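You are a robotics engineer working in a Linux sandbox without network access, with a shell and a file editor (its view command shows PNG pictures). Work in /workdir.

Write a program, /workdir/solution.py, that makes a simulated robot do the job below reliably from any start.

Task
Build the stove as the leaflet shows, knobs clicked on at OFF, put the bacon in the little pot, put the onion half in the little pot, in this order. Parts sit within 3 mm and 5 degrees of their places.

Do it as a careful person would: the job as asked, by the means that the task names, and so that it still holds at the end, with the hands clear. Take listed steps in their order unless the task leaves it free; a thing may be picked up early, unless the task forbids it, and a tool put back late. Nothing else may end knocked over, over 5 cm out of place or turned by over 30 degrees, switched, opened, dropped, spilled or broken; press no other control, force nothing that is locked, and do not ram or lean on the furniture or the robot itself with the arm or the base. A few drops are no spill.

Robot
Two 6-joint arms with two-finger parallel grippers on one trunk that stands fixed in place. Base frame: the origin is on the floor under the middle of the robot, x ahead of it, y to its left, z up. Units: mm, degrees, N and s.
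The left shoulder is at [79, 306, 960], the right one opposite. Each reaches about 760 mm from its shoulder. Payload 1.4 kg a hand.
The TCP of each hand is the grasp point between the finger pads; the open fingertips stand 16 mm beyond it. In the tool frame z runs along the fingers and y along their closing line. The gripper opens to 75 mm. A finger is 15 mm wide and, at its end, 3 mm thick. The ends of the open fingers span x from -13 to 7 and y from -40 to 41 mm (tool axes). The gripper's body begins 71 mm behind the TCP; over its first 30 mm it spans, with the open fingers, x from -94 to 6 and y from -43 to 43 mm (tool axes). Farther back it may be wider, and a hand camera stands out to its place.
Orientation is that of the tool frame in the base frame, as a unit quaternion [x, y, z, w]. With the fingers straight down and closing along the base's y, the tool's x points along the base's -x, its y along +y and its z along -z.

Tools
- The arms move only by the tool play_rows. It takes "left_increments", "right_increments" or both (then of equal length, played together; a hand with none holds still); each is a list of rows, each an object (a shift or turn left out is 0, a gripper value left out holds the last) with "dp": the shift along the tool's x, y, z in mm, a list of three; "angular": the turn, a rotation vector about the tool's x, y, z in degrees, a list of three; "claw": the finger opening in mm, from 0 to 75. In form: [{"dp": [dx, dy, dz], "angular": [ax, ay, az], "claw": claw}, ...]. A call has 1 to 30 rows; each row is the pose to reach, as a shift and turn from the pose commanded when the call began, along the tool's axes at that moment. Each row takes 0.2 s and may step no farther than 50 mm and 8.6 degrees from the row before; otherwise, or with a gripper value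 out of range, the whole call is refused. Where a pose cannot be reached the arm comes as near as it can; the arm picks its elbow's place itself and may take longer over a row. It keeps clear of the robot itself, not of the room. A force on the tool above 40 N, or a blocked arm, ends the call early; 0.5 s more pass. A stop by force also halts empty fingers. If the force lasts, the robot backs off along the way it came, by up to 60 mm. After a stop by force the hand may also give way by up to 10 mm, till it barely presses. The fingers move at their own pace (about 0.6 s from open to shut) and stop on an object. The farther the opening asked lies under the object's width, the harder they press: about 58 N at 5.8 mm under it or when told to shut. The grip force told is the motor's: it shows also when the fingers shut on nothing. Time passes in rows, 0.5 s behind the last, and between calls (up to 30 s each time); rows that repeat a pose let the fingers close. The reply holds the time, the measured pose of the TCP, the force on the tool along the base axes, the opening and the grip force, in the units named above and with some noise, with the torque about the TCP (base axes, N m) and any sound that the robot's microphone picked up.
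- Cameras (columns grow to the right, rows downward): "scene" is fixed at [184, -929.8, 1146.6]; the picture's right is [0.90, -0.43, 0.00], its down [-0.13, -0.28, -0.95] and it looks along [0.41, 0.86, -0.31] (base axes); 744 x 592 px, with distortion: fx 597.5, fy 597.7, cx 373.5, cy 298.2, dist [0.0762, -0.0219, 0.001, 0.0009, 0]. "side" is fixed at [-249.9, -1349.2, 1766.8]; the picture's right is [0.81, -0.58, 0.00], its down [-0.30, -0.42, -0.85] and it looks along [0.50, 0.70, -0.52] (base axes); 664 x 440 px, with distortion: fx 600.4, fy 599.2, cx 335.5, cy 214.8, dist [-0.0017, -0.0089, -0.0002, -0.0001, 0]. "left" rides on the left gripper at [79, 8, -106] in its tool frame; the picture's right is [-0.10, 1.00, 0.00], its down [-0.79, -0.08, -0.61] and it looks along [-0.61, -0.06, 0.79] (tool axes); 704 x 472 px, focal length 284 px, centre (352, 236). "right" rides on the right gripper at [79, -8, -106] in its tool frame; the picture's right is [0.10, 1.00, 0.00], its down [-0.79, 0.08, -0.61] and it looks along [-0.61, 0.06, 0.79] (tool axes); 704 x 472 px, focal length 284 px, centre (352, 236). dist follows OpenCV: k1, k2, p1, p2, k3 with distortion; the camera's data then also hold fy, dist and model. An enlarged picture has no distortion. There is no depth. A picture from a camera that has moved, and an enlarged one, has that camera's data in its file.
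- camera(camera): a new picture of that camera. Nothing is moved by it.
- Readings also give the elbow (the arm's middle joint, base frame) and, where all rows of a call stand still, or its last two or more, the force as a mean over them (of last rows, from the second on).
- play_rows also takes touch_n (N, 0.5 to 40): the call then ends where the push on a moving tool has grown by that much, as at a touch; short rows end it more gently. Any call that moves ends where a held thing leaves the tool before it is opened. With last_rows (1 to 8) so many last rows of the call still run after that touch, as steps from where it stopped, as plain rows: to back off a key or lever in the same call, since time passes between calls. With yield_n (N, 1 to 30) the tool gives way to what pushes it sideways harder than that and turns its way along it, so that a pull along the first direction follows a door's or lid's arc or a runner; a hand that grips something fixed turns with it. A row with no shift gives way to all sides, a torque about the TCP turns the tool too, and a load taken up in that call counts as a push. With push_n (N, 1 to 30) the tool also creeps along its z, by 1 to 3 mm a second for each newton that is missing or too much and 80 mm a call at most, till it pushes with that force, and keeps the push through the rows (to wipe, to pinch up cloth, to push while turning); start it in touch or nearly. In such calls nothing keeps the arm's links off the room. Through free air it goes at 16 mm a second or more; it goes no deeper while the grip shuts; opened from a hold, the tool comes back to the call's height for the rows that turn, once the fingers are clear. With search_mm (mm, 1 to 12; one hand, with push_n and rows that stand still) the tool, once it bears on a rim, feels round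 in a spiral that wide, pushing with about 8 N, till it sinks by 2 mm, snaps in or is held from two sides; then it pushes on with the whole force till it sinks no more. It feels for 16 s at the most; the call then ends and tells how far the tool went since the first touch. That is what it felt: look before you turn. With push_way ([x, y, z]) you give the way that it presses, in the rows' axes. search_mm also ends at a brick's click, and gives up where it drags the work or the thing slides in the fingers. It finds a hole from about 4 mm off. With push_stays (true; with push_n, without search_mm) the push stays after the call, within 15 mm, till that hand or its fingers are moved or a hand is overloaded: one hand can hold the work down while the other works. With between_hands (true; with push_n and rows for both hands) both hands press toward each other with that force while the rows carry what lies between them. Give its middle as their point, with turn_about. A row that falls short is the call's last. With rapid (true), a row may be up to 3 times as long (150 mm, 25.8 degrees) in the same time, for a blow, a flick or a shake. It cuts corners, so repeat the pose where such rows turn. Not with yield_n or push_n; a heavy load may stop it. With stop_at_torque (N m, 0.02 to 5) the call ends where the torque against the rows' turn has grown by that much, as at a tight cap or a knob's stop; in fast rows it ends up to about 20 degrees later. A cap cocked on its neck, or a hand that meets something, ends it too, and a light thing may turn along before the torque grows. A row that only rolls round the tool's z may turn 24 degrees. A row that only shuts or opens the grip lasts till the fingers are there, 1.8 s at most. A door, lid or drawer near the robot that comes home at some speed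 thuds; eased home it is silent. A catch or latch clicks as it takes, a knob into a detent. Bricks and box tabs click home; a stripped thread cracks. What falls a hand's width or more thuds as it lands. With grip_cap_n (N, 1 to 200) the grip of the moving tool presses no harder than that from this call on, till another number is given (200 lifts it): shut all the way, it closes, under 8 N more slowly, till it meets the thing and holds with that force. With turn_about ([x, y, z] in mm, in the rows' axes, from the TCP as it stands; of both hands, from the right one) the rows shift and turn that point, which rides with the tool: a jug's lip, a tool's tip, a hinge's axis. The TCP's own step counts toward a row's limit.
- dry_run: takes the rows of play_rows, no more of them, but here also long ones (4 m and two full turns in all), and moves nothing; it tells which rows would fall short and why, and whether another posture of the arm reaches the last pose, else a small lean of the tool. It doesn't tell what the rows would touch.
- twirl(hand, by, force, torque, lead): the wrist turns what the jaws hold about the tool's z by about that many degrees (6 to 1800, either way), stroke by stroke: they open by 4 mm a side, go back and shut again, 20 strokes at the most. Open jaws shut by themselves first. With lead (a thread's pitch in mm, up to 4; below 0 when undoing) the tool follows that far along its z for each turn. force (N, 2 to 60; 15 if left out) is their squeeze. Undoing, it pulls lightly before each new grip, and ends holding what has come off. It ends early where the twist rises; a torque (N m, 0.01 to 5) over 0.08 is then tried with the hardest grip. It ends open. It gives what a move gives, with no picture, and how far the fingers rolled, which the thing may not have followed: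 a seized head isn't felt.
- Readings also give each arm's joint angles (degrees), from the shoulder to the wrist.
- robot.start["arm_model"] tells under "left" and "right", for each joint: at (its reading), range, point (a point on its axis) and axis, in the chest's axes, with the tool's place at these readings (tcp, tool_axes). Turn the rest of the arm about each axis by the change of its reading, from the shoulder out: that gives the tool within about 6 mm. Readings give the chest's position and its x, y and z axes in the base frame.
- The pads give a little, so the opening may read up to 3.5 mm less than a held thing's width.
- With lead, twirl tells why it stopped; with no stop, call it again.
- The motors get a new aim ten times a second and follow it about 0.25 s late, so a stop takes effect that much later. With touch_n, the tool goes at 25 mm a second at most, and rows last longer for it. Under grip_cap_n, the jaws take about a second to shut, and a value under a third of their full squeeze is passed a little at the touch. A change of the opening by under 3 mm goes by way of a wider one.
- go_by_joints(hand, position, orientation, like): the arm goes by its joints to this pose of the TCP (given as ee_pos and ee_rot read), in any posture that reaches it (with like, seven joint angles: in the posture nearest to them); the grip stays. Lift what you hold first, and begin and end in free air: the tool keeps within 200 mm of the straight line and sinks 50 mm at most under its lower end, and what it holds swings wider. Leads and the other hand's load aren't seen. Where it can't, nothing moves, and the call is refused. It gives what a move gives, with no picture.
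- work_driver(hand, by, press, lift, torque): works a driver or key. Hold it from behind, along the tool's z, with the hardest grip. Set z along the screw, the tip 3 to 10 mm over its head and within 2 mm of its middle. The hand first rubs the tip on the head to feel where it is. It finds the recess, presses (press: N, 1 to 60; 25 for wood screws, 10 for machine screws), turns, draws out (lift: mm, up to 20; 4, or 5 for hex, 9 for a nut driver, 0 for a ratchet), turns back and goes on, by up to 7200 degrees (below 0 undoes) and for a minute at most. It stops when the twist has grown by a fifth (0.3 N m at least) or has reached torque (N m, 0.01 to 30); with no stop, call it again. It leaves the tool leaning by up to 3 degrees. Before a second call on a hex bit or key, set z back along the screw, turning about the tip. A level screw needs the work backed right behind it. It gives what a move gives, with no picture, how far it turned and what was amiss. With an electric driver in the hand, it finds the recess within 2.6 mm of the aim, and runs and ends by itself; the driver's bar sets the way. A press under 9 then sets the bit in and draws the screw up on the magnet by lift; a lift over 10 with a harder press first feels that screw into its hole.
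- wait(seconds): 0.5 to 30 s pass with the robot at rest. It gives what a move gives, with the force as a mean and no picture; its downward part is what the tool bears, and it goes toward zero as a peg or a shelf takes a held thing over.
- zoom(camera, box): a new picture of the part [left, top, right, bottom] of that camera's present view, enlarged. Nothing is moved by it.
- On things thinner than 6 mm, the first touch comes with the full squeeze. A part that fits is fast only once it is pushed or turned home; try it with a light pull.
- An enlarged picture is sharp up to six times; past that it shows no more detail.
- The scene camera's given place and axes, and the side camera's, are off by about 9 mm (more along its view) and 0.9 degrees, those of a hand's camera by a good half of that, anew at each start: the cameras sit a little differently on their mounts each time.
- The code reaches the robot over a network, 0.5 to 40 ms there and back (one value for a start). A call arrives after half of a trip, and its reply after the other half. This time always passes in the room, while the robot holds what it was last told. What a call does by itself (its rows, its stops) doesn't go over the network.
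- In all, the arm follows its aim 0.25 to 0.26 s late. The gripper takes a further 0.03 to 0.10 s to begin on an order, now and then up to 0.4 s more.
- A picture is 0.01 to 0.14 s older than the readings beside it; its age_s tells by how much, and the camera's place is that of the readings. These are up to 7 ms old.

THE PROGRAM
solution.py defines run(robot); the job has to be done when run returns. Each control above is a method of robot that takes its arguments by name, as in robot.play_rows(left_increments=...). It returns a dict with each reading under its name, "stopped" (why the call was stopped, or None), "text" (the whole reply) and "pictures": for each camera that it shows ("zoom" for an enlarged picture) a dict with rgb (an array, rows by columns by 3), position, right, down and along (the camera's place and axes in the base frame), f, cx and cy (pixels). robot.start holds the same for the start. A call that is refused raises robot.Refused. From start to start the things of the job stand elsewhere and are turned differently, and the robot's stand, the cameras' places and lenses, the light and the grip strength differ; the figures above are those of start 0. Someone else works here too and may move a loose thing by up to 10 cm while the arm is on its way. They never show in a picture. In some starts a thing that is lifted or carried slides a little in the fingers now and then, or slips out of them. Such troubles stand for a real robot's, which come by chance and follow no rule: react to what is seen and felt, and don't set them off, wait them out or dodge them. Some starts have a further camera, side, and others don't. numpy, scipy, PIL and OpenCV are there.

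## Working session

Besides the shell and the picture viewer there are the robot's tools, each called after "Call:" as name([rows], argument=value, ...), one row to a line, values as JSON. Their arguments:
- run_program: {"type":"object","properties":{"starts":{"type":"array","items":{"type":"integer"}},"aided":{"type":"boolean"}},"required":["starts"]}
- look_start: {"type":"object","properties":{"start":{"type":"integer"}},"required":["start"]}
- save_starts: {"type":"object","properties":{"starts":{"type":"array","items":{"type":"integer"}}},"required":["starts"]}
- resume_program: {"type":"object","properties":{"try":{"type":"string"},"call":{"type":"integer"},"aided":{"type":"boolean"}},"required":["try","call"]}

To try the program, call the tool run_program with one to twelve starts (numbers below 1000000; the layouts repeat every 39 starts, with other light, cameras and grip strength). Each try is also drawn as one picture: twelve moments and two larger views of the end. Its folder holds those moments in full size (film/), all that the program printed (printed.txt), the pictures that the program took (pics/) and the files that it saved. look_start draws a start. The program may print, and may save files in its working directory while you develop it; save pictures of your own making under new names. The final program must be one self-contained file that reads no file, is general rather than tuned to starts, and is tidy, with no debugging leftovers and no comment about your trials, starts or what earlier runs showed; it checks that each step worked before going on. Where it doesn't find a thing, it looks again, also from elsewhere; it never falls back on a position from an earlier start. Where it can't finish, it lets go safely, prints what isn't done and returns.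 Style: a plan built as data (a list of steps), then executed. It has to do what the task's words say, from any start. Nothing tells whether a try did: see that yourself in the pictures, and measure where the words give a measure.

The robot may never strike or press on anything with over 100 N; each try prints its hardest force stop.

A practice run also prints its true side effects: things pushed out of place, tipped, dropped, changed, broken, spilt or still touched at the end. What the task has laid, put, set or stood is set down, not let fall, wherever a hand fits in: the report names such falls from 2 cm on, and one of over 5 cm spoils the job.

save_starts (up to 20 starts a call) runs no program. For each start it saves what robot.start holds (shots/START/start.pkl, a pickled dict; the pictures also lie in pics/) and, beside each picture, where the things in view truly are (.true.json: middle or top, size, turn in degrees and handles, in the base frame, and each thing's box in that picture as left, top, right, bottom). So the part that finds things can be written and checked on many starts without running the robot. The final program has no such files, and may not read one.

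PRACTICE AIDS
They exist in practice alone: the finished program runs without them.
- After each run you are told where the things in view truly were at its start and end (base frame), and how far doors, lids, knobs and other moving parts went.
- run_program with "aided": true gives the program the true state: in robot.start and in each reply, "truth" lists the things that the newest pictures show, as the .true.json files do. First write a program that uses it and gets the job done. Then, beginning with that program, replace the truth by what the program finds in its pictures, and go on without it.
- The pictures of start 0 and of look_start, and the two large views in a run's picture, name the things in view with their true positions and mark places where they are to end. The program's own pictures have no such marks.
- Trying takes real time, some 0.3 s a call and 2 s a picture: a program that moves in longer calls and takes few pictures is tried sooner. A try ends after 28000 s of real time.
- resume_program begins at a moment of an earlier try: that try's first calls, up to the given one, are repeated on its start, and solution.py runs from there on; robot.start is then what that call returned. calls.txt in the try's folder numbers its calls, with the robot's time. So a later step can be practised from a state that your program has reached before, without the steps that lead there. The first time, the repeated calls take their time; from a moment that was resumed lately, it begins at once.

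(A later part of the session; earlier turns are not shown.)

Call:
run_program(starts=[351,355,357,365,392,356,339,341], aided=true)

```text
start 351: the program ran to its end; ended at 1073 s after 553 calls; force stops 0; side effects: none; picture: runs/047_start351/film.png
truly, at the start (base frame, mm): table stove middle [632.0, 76.0, 775.0], turned -88.0 degrees; alloy ring base middle [485.0, 305.0, 758.0], turned -90.0 degrees; brass flame ring middle [456.0, 82.0, 746.0], turned -32.0 degrees; black flame cover middle [498.0, -145.0, 756.0], turned 89.0 degrees; pan support middle [478.0, 448.0, 774.0], turned -68.0 degrees; alloy ring base middle [466.0, 210.0, 749.0], turned 96.0 degrees; brass flame ring middle [465.0, -63.0, 746.0], turned 143.0 degrees; black flame cover middle [605.0, -153.0, 756.0], turned 65.0 degrees; pan support middle [670.0, 448.0, 774.0], turned -45.0 degrees; little pot middle [693.0, -378.0, 776.0], turned 139.0 degrees; stove knob middle [449.0, -246.0, 762.0], turned 13.0 degrees; stove knob middle [525.0, -262.0, 762.0], turned 9.0 degrees; bacon middle [418.0, -318.0, 758.0], turned 14.0 degrees; little pot top [693.0, -374.0, 752.0], turned -41.0 degrees; onion half middle [541.0, -363.0, 763.0], turned -166.0 degrees; stove grate board middle [600.0, 390.0, 759.0], turned -90.0 degrees
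truly, at the end (base frame, mm): table stove middle [632.0, 76.0, 775.0], turned -88.0 degrees; alloy ring base middle [657.0, 158.0, 806.0], turned -98.0 degrees; brass flame ring middle [662.0, -5.0, 815.0], turned -44.0 degrees; black flame cover middle [656.0, 157.0, 823.0], turned 121.0 degrees; pan support middle [662.0, -5.0, 817.0], turned -88.0 degrees; alloy ring base middle [662.0, -5.0, 806.0], turned 68.0 degrees; brass flame ring middle [656.0, 158.0, 815.0], turned 175.0 degrees; black flame cover middle [661.0, -5.0, 823.0], turned 77.0 degrees; pan support middle [655.0, 159.0, 817.0], turned -88.0 degrees; little pot middle [668.0, -5.0, 870.0], turned 92.0 degrees; stove knob middle [554.0, 118.0, 809.0], turned -85.0 degrees; stove knob middle [558.0, 28.0, 809.0], turned -87.0 degrees; bacon middle [418.0, -318.0, 758.0], turned 14.0 degrees; little pot top [668.0, -5.0, 846.0], turned -88.0 degrees; onion half middle [542.0, -363.0, 763.0], turned -166.0 degrees
the little pot does not show in the hand as it was taken
the little pot does not sit right
the little pot does not sit right
the little pot does not show in the hand as it was taken
the little pot does not sit right
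the little pot does not sit right
the little pot cannot be carried to its place from where it seems to be
the little pot cannot be carried to its place from where it seems to be
not done: put the little pot on the right support
not done: put the bacon in the little pot
not done: put the onion half in the little pot
not done: see that the little pot still sits right

start 355: the program ran to its end; ended at 691 s after 338 calls; force stops 0; side effects: none; picture: runs/047_start355/film.png
truly, at the start (base frame, mm): table stove middle [585.0, 225.0, 775.0], turned -90.0 degrees; alloy ring base middle [393.0, 469.0, 758.0], turned -14.0 degrees; brass flame ring middle [422.0, 309.0, 746.0], turned -59.0 degrees; black flame cover middle [388.0, 185.0, 747.0], turned -81.0 degrees; pan support middle [401.0, 626.0, 774.0], turned -135.0 degrees; alloy ring base middle [563.0, 458.0, 758.0], turned 13.0 degrees; brass flame ring middle [404.0, 46.0, 753.0], turned -20.0 degrees; black flame cover middle [480.0, -83.0, 756.0], turned 69.0 degrees; pan support middle [612.0, 620.0, 774.0], turned -45.0 degrees; little pot middle [622.0, -199.0, 777.0], turned 11.0 degrees; stove knob middle [365.0, -28.0, 753.0], turned 102.0 degrees; stove knob middle [545.0, 26.0, 762.0], turned -149.0 degrees; bacon middle [404.0, -131.0, 762.0], turned -46.0 degrees; little pot top [622.0, -199.0, 753.0], turned -169.0 degrees; onion half middle [498.0, -165.0, 763.0], turned -90.0 degrees; stove grate board middle [542.0, 561.0, 759.0], turned -90.0 degrees
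truly, at the end (base frame, mm): table stove middle [585.0, 225.0, 775.0], turned -90.0 degrees; alloy ring base middle [613.0, 144.0, 806.0], turned -65.0 degrees; brass flame ring middle [613.0, 308.0, 815.0], turned -60.0 degrees; black flame cover middle [613.0, 144.0, 823.0], turned -81.0 degrees; pan support middle [612.0, 307.0, 817.0], turned -90.0 degrees; alloy ring base middle [613.0, 307.0, 806.0], turned 2.0 degrees; brass flame ring middle [613.0, 144.0, 815.0], turned 8.0 degrees; black flame cover middle [613.0, 308.0, 823.0], turned 119.0 degrees; pan support middle [612.0, 143.0, 817.0], turned -91.0 degrees; little pot middle [614.0, 144.0, 870.0], turned 90.0 degrees; stove knob middle [509.0, 270.0, 809.0], turned -89.0 degrees; stove knob middle [509.0, 180.0, 809.0], turned -90.0 degrees; bacon middle [638.0, 137.0, 859.0], turned -20.0 degrees; little pot top [614.0, 144.0, 846.0], turned -90.0 degrees; onion half middle [601.0, 157.0, 860.0], turned -49.0 degrees; stove grate board middle [542.0, 561.0, 759.0], turned -90.0 degrees
the little pot does not sit right

start 357: the program ran to its end; ended at 693 s after 361 calls; force stops 0; side effects: none; picture: runs/047_start357/film.png
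truly, at the start (base frame, mm): table stove middle [585.0, 125.0, 775.0], turned -90.0 degrees; alloy ring base middle [404.0, 451.0, 758.0], turned 175.0 degrees; brass flame ring middle [413.0, 199.0, 746.0], turned -123.0 degrees; black flame cover middle [416.0, -35.0, 749.0], turned -51.0 degrees; pan support middle [418.0, 571.0, 771.0], turned 88.0 degrees; alloy ring base middle [464.0, 363.0, 758.0], turned -62.0 degrees; brass flame ring middle [401.0, 89.0, 746.0], turned -81.0 degrees; black flame cover middle [556.0, -386.0, 747.0], turned 111.0 degrees; pan support middle [612.0, 589.0, 772.0], turned 38.0 degrees; little pot middle [627.0, -240.0, 777.0], turned -109.0 degrees; stove knob middle [365.0, -121.0, 753.0], turned 94.0 degrees; stove knob middle [510.0, -132.0, 762.0], turned -160.0 degrees; bacon middle [375.0, -297.0, 759.0], turned 34.0 degrees; little pot top [627.0, -240.0, 753.0], turned 71.0 degrees; onion half middle [408.0, -204.0, 763.0], turned -107.0 degrees; little pot board middle [550.0, -190.0, 759.0], turned -90.0 degrees
truly, at the end (base frame, mm): table stove middle [585.0, 125.0, 775.0], turned -90.0 degrees; alloy ring base middle [613.0, 42.0, 806.0], turned 134.0 degrees; brass flame ring middle [613.0, 42.0, 815.0], turned -133.0 degrees; black flame cover middle [612.0, 206.0, 823.0], turned 19.0 degrees; pan support middle [612.0, 207.0, 817.0], turned 0.0 degrees; alloy ring base middle [613.0, 207.0, 806.0], turned -82.0 degrees; brass flame ring middle [613.0, 207.0, 815.0], turned -62.0 degrees; black flame cover middle [613.0, 41.0, 823.0], turned 150.0 degrees; pan support middle [613.0, 44.0, 817.0], turned 0.0 degrees; little pot middle [612.0, 43.0, 870.0], turned -92.0 degrees; stove knob middle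 [509.0, 80.0, 809.0], turned -91.0 degrees; stove knob middle [509.0, 170.0, 809.0], turned -90.0 degrees; bacon middle [640.0, 38.0, 859.0], turned 70.0 degrees; onion half middle [595.0, 52.0, 860.0], turned -68.0 degrees; stove grate board middle [550.0, 440.0, 759.0], turned -90.0 degrees
the left arm did not get there: stopped in row 12 (left hand): the held thing left the tool; the commanded pose is now the measured one
the little pot does not sit right

start 365: the program ran to its end; ended at 569 s after 279 calls; force stops 0; side effects: none; picture: runs/047_start365/film.png
truly, at the start (base frame, mm): table stove middle [535.0, 125.0, 775.0], turned -90.0 degrees; alloy ring base middle [366.0, 278.0, 749.0], turned -99.0 degrees; brass flame ring middle [589.0, 332.0, 755.0], turned -6.0 degrees; black flame cover middle [470.0, -98.0, 756.0], turned -90.0 degrees; pan support middle [412.0, 498.0, 774.0], turned -45.0 degrees; alloy ring base middle [360.0, 185.0, 749.0], turned 157.0 degrees; brass flame ring middle [377.0, -161.0, 755.0], turned -4.0 degrees; black flame cover middle [362.0, 53.0, 747.0], turned -12.0 degrees; pan support middle [583.0, 543.0, 774.0], turned 85.0 degrees; little pot middle [568.0, -238.0, 777.0], turned -90.0 degrees; stove knob middle [295.0, -82.0, 753.0], turned -161.0 degrees; stove knob middle [443.0, -178.0, 762.0], turned -90.0 degrees; bacon middle [377.0, -225.0, 762.0], turned -161.0 degrees; little pot top [568.0, -238.0, 753.0], turned 90.0 degrees; onion half middle [448.0, -265.0, 763.0], turned -90.0 degrees; little pot board middle [500.0, -190.0, 759.0], turned -90.0 degrees
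truly, at the end (base frame, mm): table stove middle [535.0, 125.0, 775.0], turned -90.0 degrees; alloy ring base middle [563.0, 44.0, 806.0], turned -60.0 degrees; brass flame ring middle [562.0, 44.0, 815.0], turned -17.0 degrees; black flame cover middle [561.0, 206.0, 823.0], turned -61.0 degrees; pan support middle [563.0, 208.0, 817.0], turned -90.0 degrees; alloy ring base middle [562.0, 207.0, 806.0], turned 176.0 degrees; brass flame ring middle [562.0, 206.0, 815.0], turned 35.0 degrees; black flame cover middle [562.0, 44.0, 823.0], turned 7.0 degrees; pan support middle [563.0, 44.0, 817.0], turned 0.0 degrees; little pot middle [562.0, 44.0, 870.0], turned -89.0 degrees; stove knob middle [459.0, 170.0, 809.0], turned -92.0 degrees; stove knob middle [459.0, 80.0, 809.0], turned -92.0 degrees; bacon middle [588.0, 39.0, 859.0], turned -109.0 degrees; little pot top [562.0, 44.0, 846.0], turned 91.0 degrees; onion half middle [551.0, 58.0, 860.0], turned -8.0 degrees; stove grate board middle [500.0, 440.0, 759.0], turned -90.0 degrees

start 392: the program ran to its end; ended at 750 s after 404 calls; force stops 0; side effects: none; picture: runs/047_start392/film.png
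truly, at the start (base frame, mm): table stove middle [418.0, 173.0, 775.0], turned 93.0 degrees; alloy ring base middle [285.0, 405.0, 758.0], turned -90.0 degrees; brass flame ring middle [513.0, 398.0, 755.0], turned -46.0 degrees; black flame cover middle [235.0, -198.0, 755.0], turned -121.0 degrees; pan support middle [282.0, 549.0, 774.0], turned -175.0 degrees; alloy ring base middle [377.0, 405.0, 758.0], turned -90.0 degrees; brass flame ring middle [237.0, 158.0, 746.0], turned -59.0 degrees; black flame cover middle [462.0, -48.0, 756.0], turned -90.0 degrees; pan support middle [470.0, 548.0, 774.0], turned -45.0 degrees; little pot middle [468.0, -188.0, 777.0], turned -90.0 degrees; stove knob middle [232.0, -117.0, 760.0], turned 58.0 degrees; stove knob middle [343.0, -128.0, 762.0], turned -90.0 degrees; bacon middle [258.0, -317.0, 753.0], turned -105.0 degrees; little pot top [468.0, -188.0, 753.0], turned 90.0 degrees; onion half middle [350.0, -266.0, 763.0], turned -143.0 degrees; stove grate board middle [400.0, 490.0, 759.0], turned -90.0 degrees
truly, at the end (base frame, mm): table stove middle [418.0, 173.0, 775.0], turned 93.0 degrees; alloy ring base middle [385.0, 253.0, 806.0], turned -156.0 degrees; brass flame ring middle [394.0, 91.0, 815.0], turned -82.0 degrees; black flame cover middle [384.0, 254.0, 823.0], turned -88.0 degrees; pan support middle [395.0, 91.0, 817.0], turned 93.0 degrees; alloy ring base middle [394.0, 90.0, 806.0], turned -145.0 degrees; brass flame ring middle [385.0, 253.0, 815.0], turned -55.0 degrees; black flame cover middle [394.0, 91.0, 823.0], turned -76.0 degrees; pan support middle [387.0, 254.0, 817.0], turned -87.0 degrees; little pot middle [387.0, 253.0, 870.0], turned -87.0 degrees; stove knob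 middle [492.0, 222.0, 809.0], turned 92.0 degrees; stove knob middle [496.0, 132.0, 809.0], turned 93.0 degrees; bacon middle [414.0, 245.0, 859.0], turned -12.0 degrees; little pot top [387.0, 253.0, 846.0], turned 93.0 degrees; onion half middle [371.0, 260.0, 860.0], turned -75.0 degrees; stove grate board middle [400.0, 490.0, 759.0], turned -90.0 degrees
the knob is not where it was
the black cover does not sit right
the little pot does not sit right
the little pot does not sit right

start 356: the program ran to its end; ended at 570 s after 291 calls; force stops 0; side effects: none; picture: runs/047_start356/film.png
truly, at the start (base frame, mm): table stove middle [535.0, 275.0, 775.0], turned -90.0 degrees; alloy ring base middle [360.0, 299.0, 749.0], turned -110.0 degrees; brass flame ring middle [341.0, 398.0, 746.0], turned 134.0 degrees; black flame cover middle [517.0, 29.0, 756.0], turned 27.0 degrees; pan support middle [378.0, 702.0, 772.0], turned 146.0 degrees; alloy ring base middle [564.0, 508.0, 758.0], turned -178.0 degrees; brass flame ring middle [382.0, -158.0, 755.0], turned -90.0 degrees; black flame cover middle [622.0, 2.0, 756.0], turned -101.0 degrees; pan support middle [570.0, 648.0, 774.0], turned -45.0 degrees; little pot middle [583.0, -139.0, 777.0], turned -145.0 degrees; stove knob middle [353.0, -33.0, 762.0], turned -138.0 degrees; stove knob middle [447.0, -40.0, 762.0], turned -91.0 degrees; bacon middle [314.0, -93.0, 755.0], turned -85.0 degrees; little pot top [583.0, -139.0, 753.0], turned 35.0 degrees; onion half middle [450.0, -127.0, 763.0], turned -91.0 degrees; little pot board middle [504.0, -53.0, 759.0], turned -91.0 degrees
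truly, at the end (base frame, mm): table stove middle [535.0, 275.0, 775.0], turned -90.0 degrees; alloy ring base middle [562.0, 357.0, 806.0], turned -100.0 degrees; brass flame ring middle [562.0, 356.0, 815.0], turned 114.0 degrees; black flame cover middle [562.0, 356.0, 823.0], turned 58.0 degrees; pan support middle [562.0, 358.0, 817.0], turned -180.0 degrees; alloy ring base middle [562.0, 193.0, 806.0], turned 142.0 degrees; brass flame ring middle [562.0, 194.0, 815.0], turned -39.0 degrees; black flame cover middle [562.0, 194.0, 823.0], turned -91.0 degrees; pan support middle [562.0, 194.0, 817.0], turned -90.0 degrees; little pot middle [563.0, 192.0, 870.0], turned -88.0 degrees; stove knob middle [459.0, 320.0, 809.0], turned -92.0 degrees; stove knob middle [459.0, 230.0, 809.0], turned -92.0 degrees; bacon middle [581.0, 188.0, 861.0], turned -9.0 degrees; little pot top [563.0, 192.0, 846.0], turned 92.0 degrees; onion half middle [543.0, 197.0, 860.0], turned -31.0 degrees; stove grate board middle [500.0, 590.0, 759.0], turned -90.0 degrees
the fingers did not get round the pan support

start 339: the program ran to its end; ended at 530 s after 262 calls; force stops 0; side effects: onion half was let fall 4 cm into its place; picture: runs/047_start339/film.png
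truly, at the start (base frame, mm): table stove middle [554.0, 76.0, 775.0], turned -89.0 degrees; alloy ring base middle [494.0, 317.0, 758.0], turned -136.0 degrees; brass flame ring middle [370.0, 238.0, 746.0], turned 137.0 degrees; black flame cover middle [470.0, -148.0, 756.0], turned -90.0 degrees; pan support middle [363.0, 475.0, 774.0], turned -135.0 degrees; alloy ring base middle [360.0, 45.0, 749.0], turned -30.0 degrees; brass flame ring middle [341.0, 156.0, 746.0], turned 88.0 degrees; black flame cover middle [360.0, -50.0, 747.0], turned -123.0 degrees; pan support middle [565.0, 462.0, 774.0], turned -43.0 degrees; little pot middle [568.0, -288.0, 777.0], turned -90.0 degrees; stove knob middle [330.0, -248.0, 759.0], turned 4.0 degrees; stove knob middle [421.0, -218.0, 762.0], turned 130.0 degrees; bacon middle [341.0, -432.0, 753.0], turned 68.0 degrees; little pot top [568.0, -288.0, 753.0], turned 90.0 degrees; onion half middle [422.0, -337.0, 763.0], turned -121.0 degrees; stove grate board middle [497.0, 401.0, 759.0], turned -88.0 degrees
truly, at the end (base frame, mm): table stove middle [554.0, 76.0, 775.0], turned -89.0 degrees; alloy ring base middle [580.0, 159.0, 806.0], turned -156.0 degrees; brass flame ring middle [581.0, 158.0, 815.0], turned 167.0 degrees; black flame cover middle [581.0, 157.0, 823.0], turned -31.0 degrees; pan support middle [583.0, -4.0, 817.0], turned -179.0 degrees; alloy ring base middle [583.0, -4.0, 806.0], turned -50.0 degrees; brass flame ring middle [583.0, -4.0, 815.0], turned 67.0 degrees; black flame cover middle [583.0, -4.0, 823.0], turned -104.0 degrees; pan support middle [580.0, 160.0, 817.0], turned -89.0 degrees; little pot middle [584.0, -4.0, 870.0], turned -89.0 degrees; stove knob middle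 [479.0, 30.0, 809.0], turned -90.0 degrees; stove knob middle [477.0, 120.0, 809.0], turned -89.0 degrees; bacon middle [596.0, -2.0, 859.0], turned 112.0 degrees; little pot top [584.0, -4.0, 846.0], turned 91.0 degrees; onion half middle [559.0, -12.0, 860.0], turned -122.0 degrees; stove grate board middle [497.0, 401.0, 759.0], turned -88.0 degrees

start 341: the program ran to its end; ended at 1042 s after 541 calls; force stops 0; side effects: none; picture: runs/047_start341/film.png
truly, at the start (base frame, mm): table stove middle [635.0, 75.0, 775.0], turned -90.0 degrees; alloy ring base middle [450.0, 326.0, 758.0], turned -7.0 degrees; brass flame ring middle [579.0, 300.0, 755.0], turned 20.0 degrees; black flame cover middle [543.0, -151.0, 756.0], turned 177.0 degrees; pan support middle [494.0, 527.0, 772.0], turned 85.0 degrees; alloy ring base middle [477.0, 226.0, 749.0], turned -2.0 degrees; brass flame ring middle [469.0, 12.0, 746.0], turned 96.0 degrees; black flame cover middle [433.0, -161.0, 753.0], turned -103.0 degrees; pan support middle [670.0, 448.0, 774.0], turned -45.0 degrees; little pot middle [673.0, -291.0, 777.0], turned -89.0 degrees; stove knob middle [402.0, -262.0, 753.0], turned 65.0 degrees; stove knob middle [531.0, -241.0, 762.0], turned -50.0 degrees; bacon middle [491.0, -392.0, 758.0], turned -13.0 degrees; little pot top [673.0, -291.0, 753.0], turned 91.0 degrees; onion half middle [562.0, -361.0, 763.0], turned -38.0 degrees; little pot board middle [605.0, -244.0, 759.0], turned -89.0 degrees
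truly, at the end (base frame, mm): table stove middle [635.0, 75.0, 775.0], turned -90.0 degrees; alloy ring base middle [663.0, 156.0, 806.0], turned -29.0 degrees; brass flame ring middle [663.0, -6.0, 815.0], turned -8.0 degrees; black flame cover middle [662.0, 155.0, 823.0], turned -174.0 degrees; pan support middle [662.0, 157.0, 817.0], turned 0.0 degrees; alloy ring base middle [663.0, -7.0, 806.0], turned -23.0 degrees; brass flame ring middle [662.0, 156.0, 815.0], turned 115.0 degrees; black flame cover middle [662.0, -6.0, 823.0], turned -75.0 degrees; pan support middle [662.0, -6.0, 817.0], turned -90.0 degrees; little pot middle [660.0, -7.0, 870.0], turned -92.0 degrees; stove knob middle [559.0, 30.0, 809.0], turned -90.0 degrees; stove knob middle [559.0, 120.0, 809.0], turned -89.0 degrees; bacon middle [491.0, -392.0, 758.0], turned -13.0 degrees; little pot top [660.0, -7.0, 846.0], turned 88.0 degrees; onion half middle [562.0, -361.0, 763.0], turned -38.0 degrees; stove grate board middle [600.0, 390.0, 759.0], turned -90.0 degrees
the left arm did not get there: stopped in row 12 (left hand): the held thing left the tool; the commanded pose is now the measured one
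the little pot does not sit right
the little pot does not sit right
the little pot does not sit right
the little pot does not sit right
the little pot does not show in the hand as it was taken
the fingers did not get round the little pot
the little pot does not show in the hand as it was taken
the little pot does not sit right
the little pot does not sit right
not done: put the little pot on the right support
not done: put the bacon in the little pot
not done: put the onion half in the little pot
not done: see that the little pot still sits right
```

```bash
cd /workdir; ls; md5sum solution.py final_042.py; diff -ru src_042 src
```

```text
dev
final_036.py
final_042.py
pics
runs
shots
solution.py
src
src_032
src_034
src_035
src_038
src_039
src_042
start0
tools
view
6ac69d0dd79e200ed78a63cf9c8e270b  solution.py
e59a0e98ca7efb02cf1907dd007cc437  final_042.py
diff -ru src_042/25_things.py src/25_things.py
--- src_042/25_things.py	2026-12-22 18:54:46.135133604 +0000
+++ src/25_things.py	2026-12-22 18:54:46.150962590 +0000
@@ -3,9 +3,10 @@
 # What the hand has to keep clear of: a rounded rectangle (or only its wall), solid from its top downward.
 Block = namedtuple("Block", "frame top half radius wall", defaults=((0.0, 0.0), 0.0, 0.0))
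 
-# A way to hold a part: at which azimuths, how wide it is there, how high the fingertips stand on it, where the
-# pads lie along and across the tool's azimuth, and how much farther along it for each degree of tilt.
-Way = namedtuple("Way", "azimuths width tips outward aside per_tilt", defaults=(0.0, 0.0, 0.0))
+# A way to hold a part: at which azimuths, how wide it is there, how high the fingertips stand on it (the best
+# height first), and where the pads lie along and across the tool's azimuth. On a curved wall they have to lie
+# farther along it for each degree of tilt beyond EVEN_TILT, by an amount for each of the heights.
+Way = namedtuple("Way", "azimuths width tips outward aside per_tilt", defaults=(0.0, 0.0, (0.0, 0.0)))
 
 # All tool poses round a part and their costs, by azimuth and variant, with each variant's width.
 Holds = namedtuple("Holds", "poses costs widths")
@@ -16,7 +17,7 @@
 
 HOME = np.eye(4)
 AZIMUTHS, ALL_ROUND = range(0, 360, 5), range(0, 360, 10)
-TILTS = (-45, -36, -27, -19, -10, 0, 8, 16, 22, 28, 33, 37, 41, 44, 47, 50, 53)
+TILTS, EVEN_TILT = (-45, -36, -27, -19, -10, 0, 8, 16, 22, 28, 33, 37, 41, 44, 47, 50, 53), 21
 STOVE_HEIGHT, STOVE_HALF = 52.0, (165.0, 105.0)
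 BURNERS, STEMS = ((-82.0, 28.0), (82.0, 28.0)), ((-45.0, -76.0), (45.0, -76.0))
 BOARD_HALF, BOARD_HEIGHT, BOARD_WALL = (160.0, 130.0), 9.0, (10.0, 39.0)
@@ -30,7 +31,8 @@
         for rank, tip in enumerate(way.tips):
             axes = pointing(0, tilt)
             height = tip + 5.5 * math.cos(math.radians(tilt)) + 6.0 * abs(math.sin(math.radians(tilt)))
-            tool = pose(axes, [way.outward + way.per_tilt * tilt, way.aside, height] - 10.5 * axes[:, 2])
+            outward = way.outward + way.per_tilt[rank] * (tilt - EVEN_TILT)
+            tool = pose(axes, [outward, way.aside, height] - 10.5 * axes[:, 2])
             poses.append([pose(rot_z(azimuth)) @ tool for azimuth in AZIMUTHS])
             costs.append(np.where(np.isin(AZIMUTHS, way.azimuths), 2.0 * rank + ((tilt - 10) / 22) ** 2, np.inf))
             widths.append(way.width)
@@ -117,8 +119,8 @@
         shape.box((58.6, 77.8), (-17.5, 17.5), (42.6, 50.5), frame=pose(rot_z(angle)), radius=2, crease=0)
         blocks.append(Block(pose(rot_z(angle)) @ shift(69), 50.5, (9, 17.4)))
     off_handles = [azimuth for azimuth in AZIMUTHS if abs(wrap(azimuth, 180)) <= 50]
-    return Kind("little pot", shape, blocks, 61, 56, 180, 5.5, FIRM,
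-                holds(*[Way(off_handles, 3.5, (39,), -3.6, aside, 0.17) for aside in (-59.3, 59.3)], tilts=TILTS[4:]),
+    by_wall = [Way(off_handles, 3.5, (29, 39), 0.0, aside, (0.39, 0.17)) for aside in (-59.3, 59.3)]
+    return Kind("little pot", shape, blocks, 61, 56, 180, 5.5, FIRM, holds(*by_wall, tilts=TILTS[4:]),
                 [(circle(46, 54), "cream board grey"), (circle(59, 25, 24), "red")])
 
 
diff -ru src_042/80_actions.py src/80_actions.py
--- src_042/80_actions.py	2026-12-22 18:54:46.135048936 +0000
+++ src/80_actions.py	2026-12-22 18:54:46.155232576 +0000
@@ -14,7 +14,7 @@
 POT_SEEMS_NEARER, POT_SEEMS_HIGHER = 1.65, 2.0
 
 # The wrist gives way as a part touches down: tilts of the hand, and how far (mm) the part ends ahead of its aim.
-OVERSHOOT, POT_OVERSHOOT = ((25, 50), (0.0, 1.1)), ((0, 32, 52), (0.3, 1.8, -0.6))
+OVERSHOOT, POT_OVERSHOOT = ((25, 50), (0.0, 1.1)), ((0, 32, 45), (0.3, 1.1, 0.0))
 
 # Where a part is aimed, outward and sideways of its place, each time that it has not found its guide.
 PROBES = ((0, 0, 0), (0, 0, 0), (-1.6, 0, 0), (1.8, 0, 0), (0, 1.8, 0), (0, -1.8, 0), (-3.0, 0, 0))
@@ -277,18 +277,18 @@
     def take(self, thing, leg):
         """Close the fingers on a part. A flat one is taken as deep as can be, as little of it meets the pads."""
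         arm, kind, tool = leg.arm, thing.kind, thing.frame @ leg.hold
-        claw = opening(self.scene.blocks(thing), tool, leg.width)
+        claw, leeway = opening(self.scene.blocks(thing), tool, leg.width), 2.8 if kind is POT else 1.4
         tool = shift(z=-1.0 if kind.height < 20 else 0.0) @ tool
         way = arm.straight(tool, 30, 0, way_in(tool))
         arm.glide((way[:1], STEADY), (way[1:], SLOW), claw=claw, grip_cap_n=FIRM)
         for corrections in range(3):
             miss = difference(arm.tool, tool)
             debug_note("   take miss", miss)  #DBG
-            if length(miss[:2]) < 1.8 and abs(miss[2] - 0.2) < 1.4 or miss[2] > 6 and corrections:
+            if length(miss[:2]) < leeway + 0.4 and abs(miss[2] - 0.2) < leeway or miss[2] > 6 and corrections:
                 break
             arm.correct(arm.aimed(np.zeros(3), tool[:3, 3]))
         miss = difference(arm.tool, tool)
-        if max(length(miss[:2]), abs(miss[2])) > 4.8:
+        if max(length(miss[:2]), abs(miss[2])) > leeway + 3.4:
             raise Trouble(f"the fingers did not get round the {kind.name}")
         arm.play([arm.order], claw=0, grip_cap_n=kind.squeeze)
         debug_note("   gripped", arm.width, leg.width, arm.reply[arm.hand + "_finger_force"], difference(arm.tool, tool))  #DBG
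```

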